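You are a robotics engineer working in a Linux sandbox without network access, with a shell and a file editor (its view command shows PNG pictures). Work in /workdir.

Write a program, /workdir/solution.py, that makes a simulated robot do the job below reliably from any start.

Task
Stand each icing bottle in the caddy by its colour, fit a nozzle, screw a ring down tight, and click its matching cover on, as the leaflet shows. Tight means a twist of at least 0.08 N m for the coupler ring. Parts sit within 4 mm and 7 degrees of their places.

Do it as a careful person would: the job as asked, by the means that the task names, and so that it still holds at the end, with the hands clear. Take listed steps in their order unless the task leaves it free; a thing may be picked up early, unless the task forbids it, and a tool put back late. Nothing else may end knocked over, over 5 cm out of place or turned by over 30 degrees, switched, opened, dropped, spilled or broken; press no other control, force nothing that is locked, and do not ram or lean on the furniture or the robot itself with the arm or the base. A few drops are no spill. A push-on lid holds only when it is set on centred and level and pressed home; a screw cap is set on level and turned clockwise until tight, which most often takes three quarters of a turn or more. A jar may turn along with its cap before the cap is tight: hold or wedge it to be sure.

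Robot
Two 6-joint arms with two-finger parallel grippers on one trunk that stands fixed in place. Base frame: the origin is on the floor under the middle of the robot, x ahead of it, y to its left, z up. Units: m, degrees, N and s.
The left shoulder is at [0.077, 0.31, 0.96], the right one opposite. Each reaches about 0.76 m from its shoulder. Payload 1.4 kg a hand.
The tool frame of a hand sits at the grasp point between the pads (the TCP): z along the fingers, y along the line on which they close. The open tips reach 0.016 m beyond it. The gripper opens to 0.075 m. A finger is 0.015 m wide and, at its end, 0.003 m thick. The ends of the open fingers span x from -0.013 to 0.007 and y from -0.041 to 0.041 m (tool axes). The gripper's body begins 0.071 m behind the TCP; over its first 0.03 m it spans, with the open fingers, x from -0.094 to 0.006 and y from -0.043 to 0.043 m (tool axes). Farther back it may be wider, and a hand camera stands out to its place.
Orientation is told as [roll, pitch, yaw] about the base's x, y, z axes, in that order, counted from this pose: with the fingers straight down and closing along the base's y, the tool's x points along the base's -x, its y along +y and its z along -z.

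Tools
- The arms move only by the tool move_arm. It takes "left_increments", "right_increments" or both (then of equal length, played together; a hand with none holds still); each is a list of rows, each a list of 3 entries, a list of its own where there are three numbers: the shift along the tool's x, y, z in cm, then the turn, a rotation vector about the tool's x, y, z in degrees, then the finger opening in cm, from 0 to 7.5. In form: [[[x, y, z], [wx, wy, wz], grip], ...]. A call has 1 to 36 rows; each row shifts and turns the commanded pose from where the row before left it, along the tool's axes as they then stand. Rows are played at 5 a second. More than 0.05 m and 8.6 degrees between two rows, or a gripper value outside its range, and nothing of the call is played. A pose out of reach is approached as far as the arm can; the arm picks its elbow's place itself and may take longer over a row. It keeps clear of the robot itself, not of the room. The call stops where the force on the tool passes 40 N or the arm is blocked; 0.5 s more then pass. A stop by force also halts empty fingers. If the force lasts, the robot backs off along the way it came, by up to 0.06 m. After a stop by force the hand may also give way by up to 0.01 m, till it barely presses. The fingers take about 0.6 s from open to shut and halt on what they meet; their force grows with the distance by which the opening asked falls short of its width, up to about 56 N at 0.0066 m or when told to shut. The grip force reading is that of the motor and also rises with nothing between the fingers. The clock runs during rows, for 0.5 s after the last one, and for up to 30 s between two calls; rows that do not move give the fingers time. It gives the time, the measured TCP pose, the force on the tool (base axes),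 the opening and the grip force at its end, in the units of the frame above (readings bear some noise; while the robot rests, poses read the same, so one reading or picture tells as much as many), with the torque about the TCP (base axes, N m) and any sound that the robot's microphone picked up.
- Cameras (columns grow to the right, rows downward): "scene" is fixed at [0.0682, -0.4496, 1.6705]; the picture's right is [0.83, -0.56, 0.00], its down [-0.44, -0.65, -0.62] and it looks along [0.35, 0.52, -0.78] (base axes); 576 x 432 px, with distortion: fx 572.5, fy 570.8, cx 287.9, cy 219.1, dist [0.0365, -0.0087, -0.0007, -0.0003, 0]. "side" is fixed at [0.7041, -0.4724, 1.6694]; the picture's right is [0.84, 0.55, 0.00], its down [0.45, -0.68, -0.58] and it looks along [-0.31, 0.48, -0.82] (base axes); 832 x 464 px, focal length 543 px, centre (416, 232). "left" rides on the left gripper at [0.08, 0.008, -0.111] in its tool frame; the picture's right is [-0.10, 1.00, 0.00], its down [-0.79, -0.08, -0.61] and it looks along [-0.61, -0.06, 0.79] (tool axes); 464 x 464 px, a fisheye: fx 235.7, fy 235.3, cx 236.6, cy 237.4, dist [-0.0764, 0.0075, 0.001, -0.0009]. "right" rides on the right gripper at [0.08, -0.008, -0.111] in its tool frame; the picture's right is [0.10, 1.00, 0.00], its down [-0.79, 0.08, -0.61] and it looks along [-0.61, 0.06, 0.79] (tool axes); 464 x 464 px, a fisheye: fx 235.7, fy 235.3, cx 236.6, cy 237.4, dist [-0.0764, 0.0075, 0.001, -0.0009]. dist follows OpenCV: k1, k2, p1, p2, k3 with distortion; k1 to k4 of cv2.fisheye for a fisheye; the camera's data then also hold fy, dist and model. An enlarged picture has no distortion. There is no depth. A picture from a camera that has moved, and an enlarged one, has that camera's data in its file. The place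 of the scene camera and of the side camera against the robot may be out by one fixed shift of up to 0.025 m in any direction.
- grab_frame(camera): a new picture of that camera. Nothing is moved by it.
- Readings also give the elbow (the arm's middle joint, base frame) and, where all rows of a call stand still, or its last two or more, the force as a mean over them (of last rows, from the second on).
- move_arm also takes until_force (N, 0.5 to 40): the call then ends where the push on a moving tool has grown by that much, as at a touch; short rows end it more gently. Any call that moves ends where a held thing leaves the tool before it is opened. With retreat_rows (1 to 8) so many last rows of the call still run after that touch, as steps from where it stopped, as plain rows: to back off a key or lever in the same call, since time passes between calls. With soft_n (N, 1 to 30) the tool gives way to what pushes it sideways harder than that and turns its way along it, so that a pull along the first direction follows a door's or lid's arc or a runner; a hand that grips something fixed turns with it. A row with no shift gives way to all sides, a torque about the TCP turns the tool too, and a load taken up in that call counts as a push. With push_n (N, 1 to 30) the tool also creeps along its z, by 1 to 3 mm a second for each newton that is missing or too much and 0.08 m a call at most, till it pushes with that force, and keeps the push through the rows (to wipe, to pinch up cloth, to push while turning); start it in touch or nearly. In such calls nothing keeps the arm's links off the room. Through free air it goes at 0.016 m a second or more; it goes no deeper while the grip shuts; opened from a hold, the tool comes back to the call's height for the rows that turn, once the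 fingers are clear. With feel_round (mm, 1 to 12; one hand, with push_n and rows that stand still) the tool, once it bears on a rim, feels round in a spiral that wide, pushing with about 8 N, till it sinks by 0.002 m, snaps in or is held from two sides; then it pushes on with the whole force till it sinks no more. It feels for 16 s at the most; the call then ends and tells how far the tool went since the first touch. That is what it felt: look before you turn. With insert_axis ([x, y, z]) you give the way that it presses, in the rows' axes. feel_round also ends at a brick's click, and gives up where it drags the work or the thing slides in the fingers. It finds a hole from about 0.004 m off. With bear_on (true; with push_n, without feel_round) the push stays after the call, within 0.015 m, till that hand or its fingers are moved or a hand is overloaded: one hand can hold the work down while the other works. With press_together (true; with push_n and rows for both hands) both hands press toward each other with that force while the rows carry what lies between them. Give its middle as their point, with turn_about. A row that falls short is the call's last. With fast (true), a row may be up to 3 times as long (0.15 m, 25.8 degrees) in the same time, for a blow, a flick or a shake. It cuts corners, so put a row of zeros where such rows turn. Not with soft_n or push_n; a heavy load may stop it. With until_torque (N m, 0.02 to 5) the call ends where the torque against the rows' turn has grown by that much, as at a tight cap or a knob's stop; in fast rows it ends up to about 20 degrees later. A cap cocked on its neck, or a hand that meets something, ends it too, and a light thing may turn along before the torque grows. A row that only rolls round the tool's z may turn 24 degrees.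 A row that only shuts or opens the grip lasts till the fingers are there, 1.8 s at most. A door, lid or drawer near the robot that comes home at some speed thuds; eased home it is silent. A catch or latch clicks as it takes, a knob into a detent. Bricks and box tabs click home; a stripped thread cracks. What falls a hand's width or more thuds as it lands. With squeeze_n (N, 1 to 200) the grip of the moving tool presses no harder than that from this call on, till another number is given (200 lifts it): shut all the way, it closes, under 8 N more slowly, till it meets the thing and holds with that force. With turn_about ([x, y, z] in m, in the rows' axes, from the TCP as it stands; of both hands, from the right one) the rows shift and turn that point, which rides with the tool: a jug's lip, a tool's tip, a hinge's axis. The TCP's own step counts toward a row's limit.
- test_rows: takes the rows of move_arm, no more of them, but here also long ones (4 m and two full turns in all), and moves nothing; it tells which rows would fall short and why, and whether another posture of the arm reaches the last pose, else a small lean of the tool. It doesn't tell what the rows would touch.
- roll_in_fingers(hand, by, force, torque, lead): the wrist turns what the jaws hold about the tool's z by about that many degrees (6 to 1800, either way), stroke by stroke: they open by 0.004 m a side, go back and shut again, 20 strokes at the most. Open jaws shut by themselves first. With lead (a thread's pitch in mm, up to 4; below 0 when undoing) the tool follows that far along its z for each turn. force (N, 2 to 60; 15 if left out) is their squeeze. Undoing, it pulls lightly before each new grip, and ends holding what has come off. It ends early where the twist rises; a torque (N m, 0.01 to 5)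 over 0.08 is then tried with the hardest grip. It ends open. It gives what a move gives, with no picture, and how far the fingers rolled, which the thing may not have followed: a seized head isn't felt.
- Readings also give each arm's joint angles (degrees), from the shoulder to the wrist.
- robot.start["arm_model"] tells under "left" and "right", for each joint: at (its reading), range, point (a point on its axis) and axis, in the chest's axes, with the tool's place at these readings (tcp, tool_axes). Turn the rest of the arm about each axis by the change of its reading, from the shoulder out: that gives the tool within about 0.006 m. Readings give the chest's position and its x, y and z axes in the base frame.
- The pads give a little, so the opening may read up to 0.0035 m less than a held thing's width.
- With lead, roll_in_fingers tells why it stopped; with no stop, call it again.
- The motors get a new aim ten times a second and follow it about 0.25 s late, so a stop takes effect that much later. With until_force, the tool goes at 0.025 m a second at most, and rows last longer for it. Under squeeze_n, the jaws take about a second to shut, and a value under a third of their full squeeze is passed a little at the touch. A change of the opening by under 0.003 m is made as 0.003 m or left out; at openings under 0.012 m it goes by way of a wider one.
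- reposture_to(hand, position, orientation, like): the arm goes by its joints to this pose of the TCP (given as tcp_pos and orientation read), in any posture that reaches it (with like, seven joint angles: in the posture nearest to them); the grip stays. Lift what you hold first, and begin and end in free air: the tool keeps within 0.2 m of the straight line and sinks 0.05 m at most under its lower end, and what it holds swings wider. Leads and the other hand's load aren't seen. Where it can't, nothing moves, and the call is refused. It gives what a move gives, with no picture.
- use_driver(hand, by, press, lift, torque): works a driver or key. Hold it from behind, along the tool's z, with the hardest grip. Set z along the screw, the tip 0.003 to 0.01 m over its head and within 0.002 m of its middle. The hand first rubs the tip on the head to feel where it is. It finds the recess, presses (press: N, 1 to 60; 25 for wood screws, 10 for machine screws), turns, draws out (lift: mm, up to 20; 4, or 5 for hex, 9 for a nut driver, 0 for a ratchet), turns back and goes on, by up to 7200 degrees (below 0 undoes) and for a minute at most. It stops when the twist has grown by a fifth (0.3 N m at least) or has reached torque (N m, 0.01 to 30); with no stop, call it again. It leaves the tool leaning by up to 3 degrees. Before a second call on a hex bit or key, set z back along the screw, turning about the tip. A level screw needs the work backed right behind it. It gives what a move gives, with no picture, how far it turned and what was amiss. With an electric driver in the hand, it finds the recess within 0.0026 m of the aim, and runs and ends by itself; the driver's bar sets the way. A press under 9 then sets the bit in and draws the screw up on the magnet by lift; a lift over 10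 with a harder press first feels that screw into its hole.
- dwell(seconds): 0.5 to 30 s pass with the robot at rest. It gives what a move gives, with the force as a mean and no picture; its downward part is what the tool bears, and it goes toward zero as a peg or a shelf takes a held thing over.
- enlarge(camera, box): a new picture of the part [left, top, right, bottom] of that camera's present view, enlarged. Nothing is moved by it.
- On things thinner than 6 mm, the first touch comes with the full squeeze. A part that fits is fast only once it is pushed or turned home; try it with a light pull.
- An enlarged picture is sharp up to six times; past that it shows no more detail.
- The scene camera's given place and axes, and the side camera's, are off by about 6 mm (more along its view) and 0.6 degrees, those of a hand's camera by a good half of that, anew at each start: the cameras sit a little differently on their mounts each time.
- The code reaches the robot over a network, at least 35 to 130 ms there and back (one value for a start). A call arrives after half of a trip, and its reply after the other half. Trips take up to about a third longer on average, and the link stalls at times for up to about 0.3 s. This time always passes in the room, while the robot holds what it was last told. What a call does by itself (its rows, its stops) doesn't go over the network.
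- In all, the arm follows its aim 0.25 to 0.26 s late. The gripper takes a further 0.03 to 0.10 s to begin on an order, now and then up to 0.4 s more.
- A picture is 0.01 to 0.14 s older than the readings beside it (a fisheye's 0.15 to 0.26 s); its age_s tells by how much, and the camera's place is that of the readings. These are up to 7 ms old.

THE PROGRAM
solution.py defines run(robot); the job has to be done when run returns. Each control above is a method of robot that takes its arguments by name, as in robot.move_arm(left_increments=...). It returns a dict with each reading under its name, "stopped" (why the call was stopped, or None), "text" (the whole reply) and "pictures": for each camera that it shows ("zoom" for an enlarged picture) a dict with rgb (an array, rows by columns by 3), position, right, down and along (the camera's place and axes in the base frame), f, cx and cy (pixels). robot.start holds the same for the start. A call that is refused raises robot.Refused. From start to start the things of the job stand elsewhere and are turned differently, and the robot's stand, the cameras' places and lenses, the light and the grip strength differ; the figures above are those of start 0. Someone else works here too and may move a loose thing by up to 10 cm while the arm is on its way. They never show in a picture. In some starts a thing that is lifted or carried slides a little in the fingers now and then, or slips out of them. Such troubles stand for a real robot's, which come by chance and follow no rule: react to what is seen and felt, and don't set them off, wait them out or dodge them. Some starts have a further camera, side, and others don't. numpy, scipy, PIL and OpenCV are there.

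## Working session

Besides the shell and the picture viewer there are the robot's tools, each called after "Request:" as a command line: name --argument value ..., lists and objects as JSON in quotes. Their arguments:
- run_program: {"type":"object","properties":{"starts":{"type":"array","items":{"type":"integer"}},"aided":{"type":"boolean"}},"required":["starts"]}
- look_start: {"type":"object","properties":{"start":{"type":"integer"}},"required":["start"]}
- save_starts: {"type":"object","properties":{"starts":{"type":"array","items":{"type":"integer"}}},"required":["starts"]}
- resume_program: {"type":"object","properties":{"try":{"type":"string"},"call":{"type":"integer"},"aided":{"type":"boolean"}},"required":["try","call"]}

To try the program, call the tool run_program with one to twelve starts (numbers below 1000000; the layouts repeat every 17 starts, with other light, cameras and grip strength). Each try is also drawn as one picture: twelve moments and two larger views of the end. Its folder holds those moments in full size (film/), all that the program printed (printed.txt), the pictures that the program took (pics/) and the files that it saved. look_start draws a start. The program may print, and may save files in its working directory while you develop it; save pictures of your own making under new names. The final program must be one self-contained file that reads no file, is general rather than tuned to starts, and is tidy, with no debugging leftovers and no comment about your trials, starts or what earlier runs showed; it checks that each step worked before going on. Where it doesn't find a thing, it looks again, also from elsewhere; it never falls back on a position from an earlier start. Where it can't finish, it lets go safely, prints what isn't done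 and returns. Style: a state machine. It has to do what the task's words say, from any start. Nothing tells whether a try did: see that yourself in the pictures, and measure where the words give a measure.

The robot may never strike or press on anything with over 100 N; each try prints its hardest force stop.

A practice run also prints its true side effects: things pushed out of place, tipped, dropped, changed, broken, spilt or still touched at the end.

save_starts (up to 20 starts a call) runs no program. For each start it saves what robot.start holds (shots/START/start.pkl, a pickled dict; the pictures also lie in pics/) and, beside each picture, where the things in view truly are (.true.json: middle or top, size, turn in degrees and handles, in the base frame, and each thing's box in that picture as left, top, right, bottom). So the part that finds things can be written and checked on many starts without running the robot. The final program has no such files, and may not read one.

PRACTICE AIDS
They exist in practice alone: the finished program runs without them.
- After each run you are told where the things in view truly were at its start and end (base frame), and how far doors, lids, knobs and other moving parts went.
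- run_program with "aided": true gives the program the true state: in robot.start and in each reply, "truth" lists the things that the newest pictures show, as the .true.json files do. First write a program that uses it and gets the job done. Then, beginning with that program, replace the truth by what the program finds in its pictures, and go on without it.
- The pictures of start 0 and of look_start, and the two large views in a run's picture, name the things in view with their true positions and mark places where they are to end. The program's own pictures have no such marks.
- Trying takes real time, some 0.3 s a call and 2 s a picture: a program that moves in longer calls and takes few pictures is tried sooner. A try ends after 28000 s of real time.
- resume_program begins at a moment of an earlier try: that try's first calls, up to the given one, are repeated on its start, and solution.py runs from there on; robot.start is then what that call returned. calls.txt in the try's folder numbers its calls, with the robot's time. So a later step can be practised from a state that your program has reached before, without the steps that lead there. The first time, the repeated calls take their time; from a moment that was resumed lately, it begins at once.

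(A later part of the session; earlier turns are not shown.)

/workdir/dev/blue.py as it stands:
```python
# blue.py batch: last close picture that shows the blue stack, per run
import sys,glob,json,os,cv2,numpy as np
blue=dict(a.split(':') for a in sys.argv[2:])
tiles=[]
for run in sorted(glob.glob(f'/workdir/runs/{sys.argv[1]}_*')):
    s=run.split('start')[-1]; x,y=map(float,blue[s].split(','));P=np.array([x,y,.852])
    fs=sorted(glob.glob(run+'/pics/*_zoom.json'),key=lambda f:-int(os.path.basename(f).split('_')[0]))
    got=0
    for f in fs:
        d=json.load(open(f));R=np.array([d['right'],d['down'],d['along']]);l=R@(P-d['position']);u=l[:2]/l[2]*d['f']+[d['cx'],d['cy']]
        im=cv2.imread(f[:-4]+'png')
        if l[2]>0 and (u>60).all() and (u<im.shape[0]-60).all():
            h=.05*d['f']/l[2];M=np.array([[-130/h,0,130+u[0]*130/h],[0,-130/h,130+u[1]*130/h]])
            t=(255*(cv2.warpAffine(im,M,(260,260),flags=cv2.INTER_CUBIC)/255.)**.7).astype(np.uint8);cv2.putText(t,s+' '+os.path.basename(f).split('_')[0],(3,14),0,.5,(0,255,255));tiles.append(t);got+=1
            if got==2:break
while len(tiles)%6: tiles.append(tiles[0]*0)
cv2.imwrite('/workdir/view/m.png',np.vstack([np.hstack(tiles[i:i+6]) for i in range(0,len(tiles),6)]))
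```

Request:
run_program --starts '[312,313,314,315,316,317,318,319,320,321,322,323]'

```text
start 312: the program ran to its end; ended at 2164 s after 1760 calls; force stops 0; side effects: none; picture: runs/035_start312/film.png
truly, at the start (base frame, m): bottle caddy middle [0.612, -0.049, 0.754], turned -85.0 degrees; pink icing bottle middle [0.445, 0.134, 0.787], turned -55.0 degrees; piping nozzle middle [0.413, -0.244, 0.76], turned -92.0 degrees; yellow icing bottle middle [0.515, 0.173, 0.787], turned 25.0 degrees; piping nozzle middle [0.464, -0.247, 0.76], turned -92.0 degrees; green icing bottle middle [0.419, -0.029, 0.787], turned -94.0 degrees; piping nozzle middle [0.515, -0.249, 0.76], turned -92.0 degrees; blue icing bottle middle [0.623, 0.228, 0.787], turned -109.0 degrees; piping nozzle middle [0.566, -0.251, 0.76], turned -92.0 degrees; coupler ring middle [0.411, -0.294, 0.752], turned -92.0 degrees; pink nozzle cover middle [0.511, -0.348, 0.754], turned -92.0 degrees; coupler ring middle [0.462, -0.296, 0.752], turned -92.0 degrees; yellow nozzle cover middle [0.409, -0.344, 0.754], turned -92.0 degrees; coupler ring middle [0.513, -0.299, 0.752], turned -92.0 degrees; green nozzle cover middle [0.562, -0.351, 0.754], turned -92.0 degrees; coupler ring middle [0.564, -0.301, 0.752], turned -92.0 degrees
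truly, at the end (base frame, m): bottle caddy middle [0.601, -0.048, 0.754], turned -88.0 degrees; pink icing bottle middle [0.596, 0.052, 0.795], turned -96.0 degrees; piping nozzle middle [0.598, -0.016, 0.848], turned -94.0 degrees; yellow icing bottle middle [0.598, -0.016, 0.795], turned -37.0 degrees; piping nozzle middle [0.604, -0.147, 0.848], turned -103.0 degrees; green icing bottle middle [0.601, -0.082, 0.795], turned -124.0 degrees; piping nozzle middle [0.6, -0.082, 0.848], turned -60.0 degrees; blue icing bottle middle [0.604, -0.147, 0.795], turned 168.0 degrees; piping nozzle middle [0.596, 0.052, 0.848], turned -98.0 degrees; coupler ring middle [0.596, 0.052, 0.83], turned 107.0 degrees; pink nozzle cover middle [0.596, 0.052, 0.863], turned -53.0 degrees; coupler ring middle [0.604, -0.147, 0.83], turned 78.0 degrees; yellow nozzle cover middle [0.598, -0.016, 0.863], turned -57.0 degrees; coupler ring middle [0.601, -0.082, 0.83], turned 95.0 degrees; green nozzle cover middle [0.6, -0.082, 0.863], turned -63.0 degrees; coupler ring middle [0.598, -0.016, 0.83], turned 89.0 degrees
carry: the planned way no longer suits the nozzle's place
carry: the planned way no longer suits the nozzle's place
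lower: the ring is held up 4 mm over its place
All four bottles are fitted.

start 313: the program ran to its end; ended at 2071 s after 1616 calls; force stops 0; side effects: none; picture: runs/035_start313/film.png
truly, at the start (base frame, m): bottle caddy middle [0.479, 0.049, 0.754], turned -83.0 degrees; pink icing bottle middle [0.454, 0.355, 0.787], turned 25.0 degrees; piping nozzle middle [0.342, -0.169, 0.76], turned -91.0 degrees; yellow icing bottle middle [0.506, 0.255, 0.787], turned 152.0 degrees; piping nozzle middle [0.393, -0.17, 0.76], turned -91.0 degrees; green icing bottle middle [0.317, 0.238, 0.787], turned 48.0 degrees; piping nozzle middle [0.444, -0.171, 0.76], turned -91.0 degrees; blue icing bottle middle [0.6, 0.379, 0.787], turned -115.0 degrees; piping nozzle middle [0.495, -0.172, 0.76], turned -91.0 degrees; coupler ring middle [0.342, -0.219, 0.752], turned -91.0 degrees; pink nozzle cover middle [0.443, -0.271, 0.754], turned -91.0 degrees; coupler ring middle [0.393, -0.22, 0.752], turned -91.0 degrees; yellow nozzle cover middle [0.341, -0.269, 0.754], turned -91.0 degrees; coupler ring middle [0.443, -0.221, 0.752], turned -91.0 degrees; green nozzle cover middle [0.494, -0.272, 0.754], turned -91.0 degrees; coupler ring middle [0.494, -0.222, 0.752], turned -91.0 degrees
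truly, at the end (base frame, m): bottle caddy middle [0.479, 0.052, 0.754], turned -83.0 degrees; pink icing bottle middle [0.467, 0.151, 0.795], turned -64.0 degrees; piping nozzle middle [0.489, -0.048, 0.848], turned 176.0 degrees; yellow icing bottle middle [0.475, 0.086, 0.795], turned 64.0 degrees; piping nozzle middle [0.482, 0.018, 0.848], turned -131.0 degrees; green icing bottle middle [0.482, 0.018, 0.795], turned -45.0 degrees; piping nozzle middle [0.475, 0.086, 0.848], turned -142.0 degrees; blue icing bottle middle [0.49, -0.048, 0.795], turned 90.0 degrees; piping nozzle middle [0.468, 0.151, 0.848], turned -115.0 degrees; coupler ring middle [0.49, -0.048, 0.83], turned -2.0 degrees; pink nozzle cover middle [0.468, 0.151, 0.863], turned -47.0 degrees; coupler ring middle [0.482, 0.018, 0.83], turned 54.0 degrees; yellow nozzle cover middle [0.475, 0.086, 0.863], turned -54.0 degrees; coupler ring middle [0.475, 0.086, 0.83], turned 53.0 degrees; green nozzle cover middle [0.482, 0.018, 0.863], turned -59.0 degrees; coupler ring middle [0.467, 0.151, 0.83], turned 67.0 degrees
carry: the left arm stopped: stopped in row 5 (left hand): the held thing left the tool; the commanded pose is now the measured one
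lower: the green bottle is held up 17 mm over its place
lower: the nozzle is held up 11 mm over its place
lower: the ring is held up 4 mm over its place
lower: the ring is held up 4 mm over its place
All four bottles are fitted.

start 314: the program ran to its end; ended at 1696 s after 1360 calls; force stops 0; side effects: none; picture: runs/035_start314/film.png
truly, at the start (base frame, m): bottle caddy middle [0.454, 0.005, 0.754], turned -90.0 degrees; pink icing bottle middle [0.337, 0.211, 0.787], turned -108.0 degrees; piping nozzle middle [0.288, -0.241, 0.76], turned -89.0 degrees; yellow icing bottle middle [0.406, 0.226, 0.787], turned -37.0 degrees; piping nozzle middle [0.339, -0.24, 0.76], turned -89.0 degrees; green icing bottle middle [0.275, 0.015, 0.787], turned 5.0 degrees; piping nozzle middle [0.39, -0.239, 0.76], turned -89.0 degrees; blue icing bottle middle [0.485, 0.346, 0.787], turned 82.0 degrees; piping nozzle middle [0.441, -0.238, 0.76], turned -89.0 degrees; coupler ring middle [0.289, -0.291, 0.752], turned -89.0 degrees; pink nozzle cover middle [0.393, -0.339, 0.754], turned -89.0 degrees; coupler ring middle [0.34, -0.29, 0.752], turned -89.0 degrees; yellow nozzle cover middle [0.291, -0.341, 0.754], turned -89.0 degrees; coupler ring middle [0.391, -0.289, 0.752], turned -89.0 degrees; green nozzle cover middle [0.443, -0.338, 0.754], turned -89.0 degrees; coupler ring middle [0.442, -0.288, 0.752], turned -89.0 degrees
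truly, at the end (base frame, m): bottle caddy middle [0.454, 0.006, 0.754], turned -90.0 degrees; pink icing bottle middle [0.453, 0.106, 0.795], turned -168.0 degrees; piping nozzle middle [0.452, -0.094, 0.848], turned -161.0 degrees; yellow icing bottle middle [0.454, 0.041, 0.795], turned -115.0 degrees; piping nozzle middle [0.452, -0.028, 0.848], turned -176.0 degrees; green icing bottle middle [0.452, -0.028, 0.795], turned -84.0 degrees; piping nozzle middle [0.454, 0.041, 0.848], turned -115.0 degrees; blue icing bottle middle [0.452, -0.094, 0.795], turned -68.0 degrees; piping nozzle middle [0.454, 0.107, 0.848], turned -101.0 degrees; coupler ring middle [0.452, -0.094, 0.83], turned 16.0 degrees; pink nozzle cover middle [0.454, 0.107, 0.863], turned -36.0 degrees; coupler ring middle [0.452, -0.028, 0.83], turned 22.0 degrees; yellow nozzle cover middle [0.454, 0.041, 0.863], turned -96.0 degrees; coupler ring middle [0.454, 0.041, 0.83], turned 72.0 degrees; green nozzle cover middle [0.452, -0.028, 0.863], turned -43.0 degrees; coupler ring middle [0.453, 0.106, 0.83], turned 84.0 degrees
lower: the ring is held up 4 mm over its place
All four bottles are fitted.

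start 315: the program ran to its end; ended at 1812 s after 1366 calls; force stops 0; side effects: none; picture: runs/035_start315/film.png
truly, at the start (base frame, m): bottle caddy middle [0.52, 0.085, 0.754], turned -94.0 degrees; pink icing bottle middle [0.363, 0.429, 0.787], turned 55.0 degrees; piping nozzle middle [0.367, -0.126, 0.76], turned -94.0 degrees; yellow icing bottle middle [0.568, 0.334, 0.787], turned 165.0 degrees; piping nozzle middle [0.418, -0.13, 0.76], turned -94.0 degrees; green icing bottle middle [0.377, 0.15, 0.787], turned 166.0 degrees; piping nozzle middle [0.469, -0.134, 0.76], turned -94.0 degrees; blue icing bottle middle [0.649, 0.422, 0.787], turned 36.0 degrees; piping nozzle middle [0.519, -0.138, 0.76], turned -94.0 degrees; coupler ring middle [0.363, -0.176, 0.752], turned -94.0 degrees; pink nozzle cover middle [0.461, -0.234, 0.754], turned -94.0 degrees; coupler ring middle [0.414, -0.18, 0.752], turned -94.0 degrees; yellow nozzle cover middle [0.359, -0.226, 0.754], turned -94.0 degrees; coupler ring middle [0.465, -0.184, 0.752], turned -94.0 degrees; green nozzle cover middle [0.512, -0.237, 0.754], turned -94.0 degrees; coupler ring middle [0.516, -0.188, 0.752], turned -94.0 degrees
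truly, at the end (base frame, m): bottle caddy middle [0.52, 0.086, 0.754], turned -94.0 degrees; pink icing bottle middle [0.525, 0.184, 0.795], turned -42.0 degrees; piping nozzle middle [0.514, -0.012, 0.848], turned -139.0 degrees; yellow icing bottle middle [0.521, 0.12, 0.795], turned 82.0 degrees; piping nozzle middle [0.519, 0.053, 0.848], turned -130.0 degrees; green icing bottle middle [0.519, 0.054, 0.795], turned 108.0 degrees; piping nozzle middle [0.521, 0.12, 0.848], turned -120.0 degrees; blue icing bottle middle [0.515, -0.012, 0.795], turned -54.0 degrees; piping nozzle middle [0.525, 0.184, 0.848], turned -117.0 degrees; coupler ring middle [0.515, -0.012, 0.83], turned 48.0 degrees; pink nozzle cover middle [0.525, 0.184, 0.863], turned 10.0 degrees; coupler ring middle [0.519, 0.054, 0.83], turned 55.0 degrees; yellow nozzle cover middle [0.521, 0.12, 0.863], turned -56.0 degrees; coupler ring middle [0.521, 0.12, 0.83], turned 54.0 degrees; green nozzle cover middle [0.519, 0.053, 0.863], turned -65.0 degrees; coupler ring middle [0.525, 0.184, 0.83], turned 59.0 degrees
fetch: the pink cover is not where it was
All four bottles are fitted.

start 316: the program ran to its end; ended at 1914 s after 1528 calls; force stops 0; side effects: none; picture: runs/035_start316/film.png
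truly, at the start (base frame, m): bottle caddy middle [0.538, 0.096, 0.754], turned -86.0 degrees; pink icing bottle middle [0.503, 0.374, 0.787], turned 27.0 degrees; piping nozzle middle [0.424, -0.115, 0.76], turned -94.0 degrees; yellow icing bottle middle [0.503, 0.294, 0.787], turned 175.0 degrees; piping nozzle middle [0.475, -0.118, 0.76], turned -94.0 degrees; green icing bottle middle [0.43, 0.369, 0.787], turned -98.0 degrees; piping nozzle middle [0.525, -0.121, 0.76], turned -94.0 degrees; blue icing bottle middle [0.517, 0.498, 0.787], turned -26.0 degrees; piping nozzle middle [0.576, -0.125, 0.76], turned -94.0 degrees; coupler ring middle [0.42, -0.164, 0.752], turned -94.0 degrees; pink nozzle cover middle [0.519, -0.221, 0.754], turned -94.0 degrees; coupler ring middle [0.471, -0.168, 0.752], turned -94.0 degrees; yellow nozzle cover middle [0.417, -0.214, 0.754], turned -94.0 degrees; coupler ring middle [0.522, -0.171, 0.752], turned -94.0 degrees; green nozzle cover middle [0.57, -0.224, 0.754], turned -94.0 degrees; coupler ring middle [0.573, -0.174, 0.752], turned -94.0 degrees
truly, at the end (base frame, m): bottle caddy middle [0.54, 0.095, 0.754], turned -86.0 degrees; pink icing bottle middle [0.532, 0.195, 0.795], turned -97.0 degrees; piping nozzle middle [0.543, 0.063, 0.848], turned -131.0 degrees; yellow icing bottle middle [0.538, 0.129, 0.795], turned 40.0 degrees; piping nozzle middle [0.539, 0.129, 0.848], turned 176.0 degrees; green icing bottle middle [0.543, 0.063, 0.795], turned 176.0 degrees; piping nozzle middle [0.532, 0.195, 0.848], turned -164.0 degrees; blue icing bottle middle [0.548, -0.004, 0.795], turned -96.0 degrees; piping nozzle middle [0.548, -0.004, 0.848], turned -101.0 degrees; coupler ring middle [0.548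, -0.004, 0.83], turned 76.0 degrees; pink nozzle cover middle [0.532, 0.195, 0.863], turned -24.0 degrees; coupler ring middle [0.538, 0.129, 0.83], turned -1.0 degrees; yellow nozzle cover middle [0.539, 0.129, 0.863], turned -59.0 degrees; coupler ring middle [0.532, 0.195, 0.83], turned 17.0 degrees; green nozzle cover middle [0.543, 0.063, 0.863], turned -66.0 degrees; coupler ring middle [0.543, 0.063, 0.83], turned 49.0 degrees
fetch: the nozzle is not where it was
carry: the planned way no longer suits the blue cover's place
All four bottles are fitted.

start 317: the program ran to its end; ended at 1848 s after 1415 calls; force stops 0; side effects: none; picture: runs/035_start317/film.png
truly, at the start (base frame, m): bottle caddy middle [0.513, 0.105, 0.754], turned -92.0 degrees; pink icing bottle middle [0.331, 0.487, 0.787], turned -109.0 degrees; piping nozzle middle [0.324, -0.091, 0.76], turned -90.0 degrees; yellow icing bottle middle [0.4, 0.165, 0.787], turned -131.0 degrees; piping nozzle middle [0.375, -0.092, 0.76], turned -90.0 degrees; green icing bottle middle [0.369, 0.282, 0.787], turned -179.0 degrees; piping nozzle middle [0.426, -0.092, 0.76], turned -90.0 degrees; blue icing bottle middle [0.503, 0.41, 0.787], turned -91.0 degrees; piping nozzle middle [0.477, -0.092, 0.76], turned -90.0 degrees; coupler ring middle [0.323, -0.141, 0.752], turned -90.0 degrees; pink nozzle cover middle [0.425, -0.192, 0.754], turned -90.0 degrees; coupler ring middle [0.374, -0.142, 0.752], turned -90.0 degrees; yellow nozzle cover middle [0.323, -0.191, 0.754], turned -90.0 degrees; coupler ring middle [0.425, -0.142, 0.752], turned -90.0 degrees; green nozzle cover middle [0.476, -0.192, 0.754], turned -90.0 degrees; coupler ring middle [0.476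, -0.142, 0.752], turned -90.0 degrees
truly, at the end (base frame, m): bottle caddy middle [0.515, 0.106, 0.754], turned -92.0 degrees; pink icing bottle middle [0.519, 0.204, 0.795], turned 152.0 degrees; piping nozzle middle [0.512, 0.006, 0.848], turned -122.0 degrees; yellow icing bottle middle [0.515, 0.14, 0.795], turned 120.0 degrees; piping nozzle middle [0.514, 0.074, 0.848], turned -122.0 degrees; green icing bottle middle [0.514, 0.074, 0.795], turned 101.0 degrees; piping nozzle middle [0.514, 0.14, 0.848], turned -175.0 degrees; blue icing bottle middle [0.511, 0.006, 0.795], turned -179.0 degrees; piping nozzle middle [0.519, 0.205, 0.848], turned -106.0 degrees; coupler ring middle [0.511, 0.006, 0.83], turned 72.0 degrees; pink nozzle cover middle [0.519, 0.205, 0.863], turned -49.0 degrees; coupler ring middle [0.514, 0.074, 0.83], turned 61.0 degrees; yellow nozzle cover middle [0.514, 0.14, 0.863], turned -47.0 degrees; coupler ring middle [0.515, 0.14, 0.83], turned 9.0 degrees; green nozzle cover middle [0.514, 0.074, 0.863], turned -66.0 degrees; coupler ring middle [0.519, 0.204, 0.83], turned 70.0 degrees
fetch: the ring is not where it was
lower: the ring is held up 4 mm over its place
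All four bottles are fitted.

start 318: the program ran to its end; ended at 1751 s after 1360 calls; force stops 0; side effects: none; picture: runs/035_start318/film.png
truly, at the start (base frame, m): bottle caddy middle [0.436, 0.073, 0.754], turned -72.0 degrees; pink icing bottle middle [0.457, 0.421, 0.787], turned -57.0 degrees; piping nozzle middle [0.325, -0.128, 0.76], turned -93.0 degrees; yellow icing bottle middle [0.431, 0.257, 0.787], turned -110.0 degrees; piping nozzle middle [0.376, -0.131, 0.76], turned -93.0 degrees; green icing bottle middle [0.305, 0.181, 0.787], turned -124.0 degrees; piping nozzle middle [0.427, -0.133, 0.76], turned -93.0 degrees; blue icing bottle middle [0.547, 0.353, 0.787], turned -88.0 degrees; piping nozzle middle [0.478, -0.136, 0.76], turned -93.0 degrees; coupler ring middle [0.323, -0.178, 0.752], turned -93.0 degrees; pink nozzle cover middle [0.422, -0.233, 0.754], turned -93.0 degrees; coupler ring middle [0.374, -0.181, 0.752], turned -93.0 degrees; yellow nozzle cover middle [0.32, -0.228, 0.754], turned -93.0 degrees; coupler ring middle [0.425, -0.183, 0.752], turned -93.0 degrees; green nozzle cover middle [0.473, -0.236, 0.754], turned -93.0 degrees; coupler ring middle [0.475, -0.186, 0.752], turned -93.0 degrees
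truly, at the end (base frame, m): bottle caddy middle [0.435, 0.074, 0.754], turned -73.0 degrees; pink icing bottle middle [0.404, 0.169, 0.795], turned -149.0 degrees; piping nozzle middle [0.464, -0.02, 0.848], turned -124.0 degrees; yellow icing bottle middle [0.426, 0.106, 0.795], turned 177.0 degrees; piping nozzle middle [0.444, 0.043, 0.848], turned -124.0 degrees; green icing bottle middle [0.444, 0.043, 0.795], turned 162.0 degrees; piping nozzle middle [0.426, 0.107, 0.848], turned -124.0 degrees; blue icing bottle middle [0.464, -0.02, 0.795], turned 175.0 degrees; piping nozzle middle [0.404, 0.169, 0.848], turned -122.0 degrees; coupler ring middle [0.464, -0.02, 0.83], turned 59.0 degrees; pink nozzle cover middle [0.404, 0.169, 0.863], turned -51.0 degrees; coupler ring middle [0.444, 0.043, 0.83], turned 56.0 degrees; yellow nozzle cover middle [0.426, 0.107, 0.863], turned -57.0 degrees; coupler ring middle [0.426, 0.106, 0.83], turned 65.0 degrees; green nozzle cover middle [0.444, 0.043, 0.863], turned -15.0 degrees; coupler ring middle [0.404, 0.169, 0.83], turned 72.0 degrees
carry: the planned way no longer suits the green cover's place
carry: the planned way no longer suits the green cover's place
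All four bottles are fitted.

start 319: the program ran to its end; ended at 1690 s after 1312 calls; force stops 0; side effects: none; picture: runs/035_start319/film.png
truly, at the start (base frame, m): bottle caddy middle [0.401, -0.05, 0.754], turned -79.0 degrees; pink icing bottle middle [0.318, 0.202, 0.787], turned -137.0 degrees; piping nozzle middle [0.33, -0.274, 0.76], turned -94.0 degrees; yellow icing bottle middle [0.43, 0.133, 0.787], turned -124.0 degrees; piping nozzle middle [0.381, -0.278, 0.76], turned -94.0 degrees; green icing bottle middle [0.288, 0.135, 0.787], turned -162.0 degrees; piping nozzle middle [0.432, -0.282, 0.76], turned -94.0 degrees; blue icing bottle middle [0.432, 0.292, 0.787], turned 21.0 degrees; piping nozzle middle [0.483, -0.286, 0.76], turned -94.0 degrees; coupler ring middle [0.327, -0.324, 0.752], turned -94.0 degrees; pink nozzle cover middle [0.425, -0.382, 0.754], turned -94.0 degrees; coupler ring middle [0.377, -0.328, 0.752], turned -94.0 degrees; yellow nozzle cover middle [0.323, -0.374, 0.754], turned -94.0 degrees; coupler ring middle [0.428, -0.332, 0.752], turned -94.0 degrees; green nozzle cover middle [0.475, -0.385, 0.754], turned -94.0 degrees; coupler ring middle [0.479, -0.335, 0.752], turned -94.0 degrees
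truly, at the end (base frame, m): bottle caddy middle [0.399, -0.049, 0.754], turned -80.0 degrees; pink icing bottle middle [0.383, 0.049, 0.795], turned 152.0 degrees; piping nozzle middle [0.416, -0.147, 0.848], turned -137.0 degrees; yellow icing bottle middle [0.393, -0.017, 0.795], turned 169.0 degrees; piping nozzle middle [0.404, -0.081, 0.848], turned -132.0 degrees; green icing bottle middle [0.404, -0.081, 0.795], turned 105.0 degrees; piping nozzle middle [0.393, -0.017, 0.848], turned -101.0 degrees; blue icing bottle middle [0.416, -0.147, 0.795], turned -89.0 degrees; piping nozzle middle [0.383, 0.049, 0.848], turned -102.0 degrees; coupler ring middle [0.383, 0.049, 0.83], turned 71.0 degrees; pink nozzle cover middle [0.383, 0.049, 0.863], turned -31.0 degrees; coupler ring middle [0.416, -0.147, 0.83], turned 55.0 degrees; yellow nozzle cover middle [0.393, -0.017, 0.863], turned -37.0 degrees; coupler ring middle [0.404, -0.081, 0.83], turned 61.0 degrees; green nozzle cover middle [0.404, -0.081, 0.863], turned -42.0 degrees; coupler ring middle [0.393, -0.017, 0.83], turned 78.0 degrees
fetch: the ring is not where it was
All four bottles are fitted.

start 320: the program ran to its end; ended at 1720 s after 1333 calls; force stops 0; side effects: none; picture: runs/035_start320/film.png
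truly, at the start (base frame, m): bottle caddy middle [0.495, 0.028, 0.754], turned -83.0 degrees; pink icing bottle middle [0.409, 0.343, 0.787], turned 18.0 degrees; piping nozzle middle [0.309, -0.223, 0.76], turned -88.0 degrees; yellow icing bottle middle [0.473, 0.324, 0.787], turned 83.0 degrees; piping nozzle middle [0.36, -0.222, 0.76], turned -88.0 degrees; green icing bottle middle [0.308, 0.18, 0.787], turned 178.0 degrees; piping nozzle middle [0.411, -0.22, 0.76], turned -88.0 degrees; blue icing bottle middle [0.626, 0.321, 0.787], turned -163.0 degrees; piping nozzle middle [0.462, -0.219, 0.76], turned -88.0 degrees; coupler ring middle [0.31, -0.273, 0.752], turned -88.0 degrees; pink nozzle cover middle [0.413, -0.32, 0.754], turned -88.0 degrees; coupler ring middle [0.361, -0.272, 0.752], turned -88.0 degrees; yellow nozzle cover middle [0.311, -0.323, 0.754], turned -88.0 degrees; coupler ring middle [0.412, -0.27, 0.752], turned -88.0 degrees; green nozzle cover middle [0.464, -0.319, 0.754], turned -88.0 degrees; coupler ring middle [0.463, -0.269, 0.752], turned -88.0 degrees
truly, at the end (base frame, m): bottle caddy middle [0.497, 0.029, 0.754], turned -83.0 degrees; pink icing bottle middle [0.484, 0.127, 0.795], turned -104.0 degrees; piping nozzle middle [0.508, -0.071, 0.848], turned -113.0 degrees; yellow icing bottle middle [0.493, 0.063, 0.795], turned -43.0 degrees; piping nozzle middle [0.5, -0.005, 0.848], turned -119.0 degrees; green icing bottle middle [0.5, -0.005, 0.795], turned 98.0 degrees; piping nozzle middle [0.494, 0.063, 0.848], turned -162.0 degrees; blue icing bottle middle [0.509, -0.07, 0.795], turned 87.0 degrees; piping nozzle middle [0.483, 0.127, 0.848], turned -149.0 degrees; coupler ring middle [0.509, -0.07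, 0.83], turned 66.0 degrees; pink nozzle cover middle [0.483, 0.127, 0.863], turned -40.0 degrees; coupler ring middle [0.5, -0.005, 0.83], turned 69.0 degrees; yellow nozzle cover middle [0.494, 0.063, 0.863], turned -89.0 degrees; coupler ring middle [0.493, 0.063, 0.83], turned 32.0 degrees; green nozzle cover middle [0.5, -0.005, 0.863], turned -51.0 degrees; coupler ring middle [0.484, 0.127, 0.83], turned 39.0 degrees
All four bottles are fitted.

start 321: the program ran to its end; ended at 1799 s after 1429 calls; force stops 0; side effects: none; picture: runs/035_start321/film.png
truly, at the start (base frame, m): bottle caddy middle [0.513, 0.039, 0.754], turned -95.0 degrees; pink icing bottle middle [0.49, 0.313, 0.787], turned -46.0 degrees; piping nozzle middle [0.321, -0.183, 0.76], turned -78.0 degrees; yellow icing bottle middle [0.476, 0.251, 0.787], turned -176.0 degrees; piping nozzle middle [0.371, -0.173, 0.76], turned -78.0 degrees; green icing bottle middle [0.393, 0.329, 0.787], turned 22.0 degrees; piping nozzle middle [0.421, -0.162, 0.76], turned -78.0 degrees; blue icing bottle middle [0.604, 0.463, 0.787], turned 160.0 degrees; piping nozzle middle [0.471, -0.152, 0.76], turned -78.0 degrees; coupler ring middle [0.332, -0.232, 0.752], turned -78.0 degrees; pink nozzle cover middle [0.442, -0.26, 0.754], turned -78.0 degrees; coupler ring middle [0.382, -0.222, 0.752], turned -78.0 degrees; yellow nozzle cover middle [0.342, -0.281, 0.754], turned -78.0 degrees; coupler ring middle [0.432, -0.211, 0.752], turned -78.0 degrees; green nozzle cover middle [0.492, -0.25, 0.754], turned -78.0 degrees; coupler ring middle [0.481, -0.201, 0.752], turned -78.0 degrees
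truly, at the end (base frame, m): bottle caddy middle [0.515, 0.039, 0.754], turned -95.0 degrees; pink icing bottle middle [0.522, 0.137, 0.795], turned -103.0 degrees; piping nozzle middle [0.506, -0.061, 0.848], turned -122.0 degrees; yellow icing bottle middle [0.517, 0.073, 0.795], turned 109.0 degrees; piping nozzle middle [0.511, 0.008, 0.848], turned -146.0 degrees; green icing bottle middle [0.511, 0.007, 0.795], turned -87.0 degrees; piping nozzle middle [0.517, 0.073, 0.848], turned -105.0 degrees; blue icing bottle middle [0.506, -0.061, 0.795], turned 72.0 degrees; piping nozzle middle [0.522, 0.138, 0.848], turned -100.0 degrees; coupler ring middle [0.506, -0.061, 0.83], turned 68.0 degrees; pink nozzle cover middle [0.522, 0.138, 0.863], turned -41.0 degrees; coupler ring middle [0.511, 0.007, 0.83], turned 35.0 degrees; yellow nozzle cover middle [0.517, 0.073, 0.863], turned -40.0 degrees; coupler ring middle [0.517, 0.073, 0.83], turned 74.0 degrees; green nozzle cover middle [0.511, 0.008, 0.863], turned -44.0 degrees; coupler ring middle [0.522, 0.137, 0.83], turned 100.0 degrees
carry: the left arm stopped: stopped in row 6 (left hand): the held thing left the tool; the commanded pose is now the measured one
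carry: the planned way no longer suits the green cover's place
All four bottles are fitted.

start 322: the program ran to its end; ended at 1639 s after 1303 calls; force stops 0; side effects: none; picture: runs/035_start322/film.png
truly, at the start (base frame, m): bottle caddy middle [0.392, 0.05, 0.754], turned 62.0 degrees; pink icing bottle middle [0.321, 0.37, 0.787], turned 145.0 degrees; piping nozzle middle [0.284, -0.141, 0.76], turned -105.0 degrees; yellow icing bottle middle [0.43, 0.325, 0.787], turned -174.0 degrees; piping nozzle middle [0.334, -0.154, 0.76], turned -105.0 degrees; green icing bottle middle [0.384, 0.247, 0.787], turned -101.0 degrees; piping nozzle middle [0.383, -0.167, 0.76], turned -105.0 degrees; blue icing bottle middle [0.553, 0.338, 0.787], turned 108.0 degrees; piping nozzle middle [0.433, -0.18, 0.76], turned -105.0 degrees; coupler ring middle [0.272, -0.19, 0.752], turned -105.0 degrees; pink nozzle cover middle [0.358, -0.264, 0.754], turned -105.0 degrees; coupler ring middle [0.321, -0.202, 0.752], turned -105.0 degrees; yellow nozzle cover middle [0.259, -0.238, 0.754], turned -105.0 degrees; coupler ring middle [0.371, -0.215, 0.752], turned -105.0 degrees; green nozzle cover middle [0.407, -0.276, 0.754], turned -105.0 degrees; coupler ring middle [0.42, -0.228, 0.752], turned -105.0 degrees
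truly, at the end (base frame, m): bottle caddy middle [0.392, 0.052, 0.754], turned 62.0 degrees; pink icing bottle middle [0.347, -0.036, 0.795], turned 30.0 degrees; piping nozzle middle [0.347, -0.036, 0.848], turned -142.0 degrees; yellow icing bottle middle [0.376, 0.024, 0.795], turned 73.0 degrees; piping nozzle middle [0.376, 0.024, 0.848], turned -154.0 degrees; green icing bottle middle [0.406, 0.081, 0.795], turned -170.0 degrees; piping nozzle middle [0.406, 0.081, 0.848], turned -127.0 degrees; blue icing bottle middle [0.438, 0.14, 0.795], turned 33.0 degrees; piping nozzle middle [0.438, 0.14, 0.848], turned -117.0 degrees; coupler ring middle [0.347, -0.036, 0.83], turned 39.0 degrees; pink nozzle cover middle [0.347, -0.036, 0.863], turned -65.0 degrees; coupler ring middle [0.376, 0.024, 0.83], turned 33.0 degrees; yellow nozzle cover middle [0.376, 0.024, 0.863], turned -82.0 degrees; coupler ring middle [0.406, 0.081, 0.83], turned 61.0 degrees; green nozzle cover middle [0.406, 0.081, 0.863], turned -58.0 degrees; coupler ring middle [0.438, 0.14, 0.83], turned 66.0 degrees
All four bottles are fitted.

start 323: the program ran to its end; ended at 2867 s after 1777 calls; force stops 0; side effects: none; picture: runs/035_start323/film.png
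truly, at the start (base frame, m): bottle caddy middle [0.505, 0.102, 0.754], turned 66.0 degrees; pink icing bottle middle [0.522, 0.415, 0.787], turned 156.0 degrees; piping nozzle middle [0.419, -0.138, 0.76], turned -91.0 degrees; yellow icing bottle middle [0.505, 0.334, 0.787], turned 104.0 degrees; piping nozzle middle [0.47, -0.138, 0.76], turned -91.0 degrees; green icing bottle middle [0.417, 0.399, 0.787], turned -15.0 degrees; piping nozzle middle [0.521, -0.139, 0.76], turned -91.0 degrees; blue icing bottle middle [0.554, 0.484, 0.787], turned -73.0 degrees; piping nozzle middle [0.572, -0.14, 0.76], turned -91.0 degrees; coupler ring middle [0.418, -0.188, 0.752], turned -91.0 degrees; pink nozzle cover middle [0.52, -0.239, 0.754], turned -91.0 degrees; coupler ring middle [0.469, -0.188, 0.752], turned -91.0 degrees; yellow nozzle cover middle [0.418, -0.238, 0.754], turned -91.0 degrees; coupler ring middle [0.52, -0.189, 0.752], turned -91.0 degrees; green nozzle cover middle [0.571, -0.24, 0.754], turned -91.0 degrees; coupler ring middle [0.571, -0.19, 0.752], turned -91.0 degrees
truly, at the end (base frame, m): bottle caddy middle [0.504, 0.104, 0.754], turned 66.0 degrees; pink icing bottle middle [0.601, 0.019, 0.759], turned 161.0 degrees; piping nozzle middle [0.419, -0.138, 0.76], turned -91.0 degrees; yellow icing bottle middle [0.489, 0.073, 0.795], turned 18.0 degrees; piping nozzle middle [0.489, 0.073, 0.848], turned -124.0 degrees; green icing bottle middle [0.519, 0.133, 0.795], turned -105.0 degrees; piping nozzle middle [0.543, 0.194, 0.848], turned -108.0 degrees; blue icing bottle middle [0.543, 0.194, 0.795], turned -156.0 degrees; piping nozzle middle [0.519, 0.133, 0.848], turned -131.0 degrees; coupler ring middle [0.418, -0.188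, 0.752], turned -91.0 degrees; pink nozzle cover middle [0.52, -0.239, 0.754], turned -91.0 degrees; coupler ring middle [0.543, 0.194, 0.83], turned 62.0 degrees; yellow nozzle cover middle [0.489, 0.073, 0.863], turned -60.0 degrees; coupler ring middle [0.489, 0.073, 0.83], turned 63.0 degrees; green nozzle cover middle [0.519, 0.133, 0.863], turned -68.0 degrees; coupler ring middle [0.519, 0.133, 0.83], turned 47.0 degrees
carry: the left arm stopped: stopped in row 17 (left hand): the held thing left the tool; the commanded pose is now the measured one
fetch: the planned grasp no longer suits the pink bottle
choose: there is no way to bring a bottle to its place
choose: there is no way to bring a bottle to its place
choose: there is no way to bring a bottle to its place
choose: there is no way to bring a bottle to its place
choose: there is no way to bring a bottle to its place
choose: there is no way to bring a bottle to its place
choose: no bottle is found for the pink stack
Not done: bottle of the pink stack, nozzle of the pink stack, ring of the pink stack, cover of the pink stack
```

```bash
cd /workdir; cmp solution.py keep/final_v3.py && echo same; ls runs/035_start323/film; ls runs/035_start323/pics | grep png | sort -n | head -50 | tr '\n' ' '
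```

```text
same
00_0s.png
01_78s.png
02_128s.png
03_249s.png
04_496s.png
05_690s.png
06_953s.png
07_1184s.png
08_1620s.png
09_2218s.png
10_2466s.png
11_2867s.png
000_left.png 000_right.png 000_scene.png 000_side.png 004_left.png 008_left.png 013_right.png 017_right.png 018_zoom.png 022_right.png 023_zoom.png 026_right.png 027_zoom.png 031_right.png 032_zoom.png 037_left.png 041_zoom.png 050_zoom.png 057_zoom.png 061_left.png 066_zoom.png 067_zoom.png 073_zoom.png 074_zoom.png 089_zoom.png 090_zoom.png 095_left.png 098_zoom.png 109_zoom.png 116_zoom.png 119_left.png 124_zoom.png 125_zoom.png 131_zoom.png 132_zoom.png 148_zoom.png 149_zoom.png 154_left.png 157_zoom.png 167_zoom.png 174_zoom.png 177_left.png 182_zoom.png 183_zoom.png 188_zoom.png 189_zoom.png 202_zoom.png 203_zoom.png 208_left.png 211_zoom.png 
```

View /workdir/runs/035_start323/film.png

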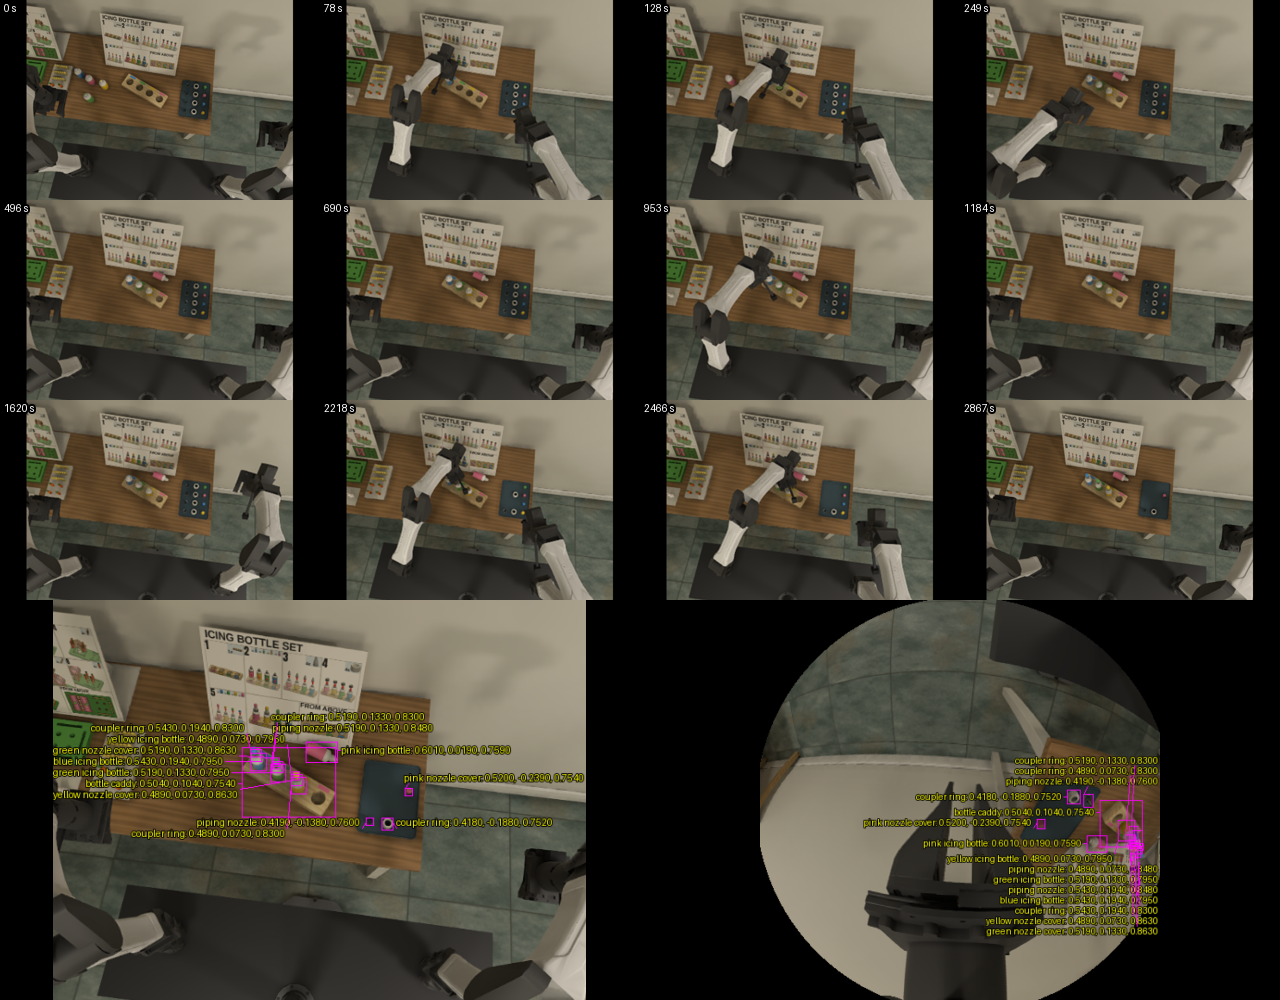

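```bash
cd /workdir && cmp solution.py keep/final_v3.py && echo same && python3 dev/blue.py 035 312:0.604,-0.147 313:0.49,-0.048 314:0.452,-0.094 315:0.515,-0.012 316:0.548,-0.004 317:0.511,0.006 318:0.464,-0.02 319:0.416,-0.147 320:0.509,-0.07 321:0.506,-0.061 322:0.438,0.14 323:0.543,0.194; wc -l solution.py
```

```text
same
2244 solution.py
```

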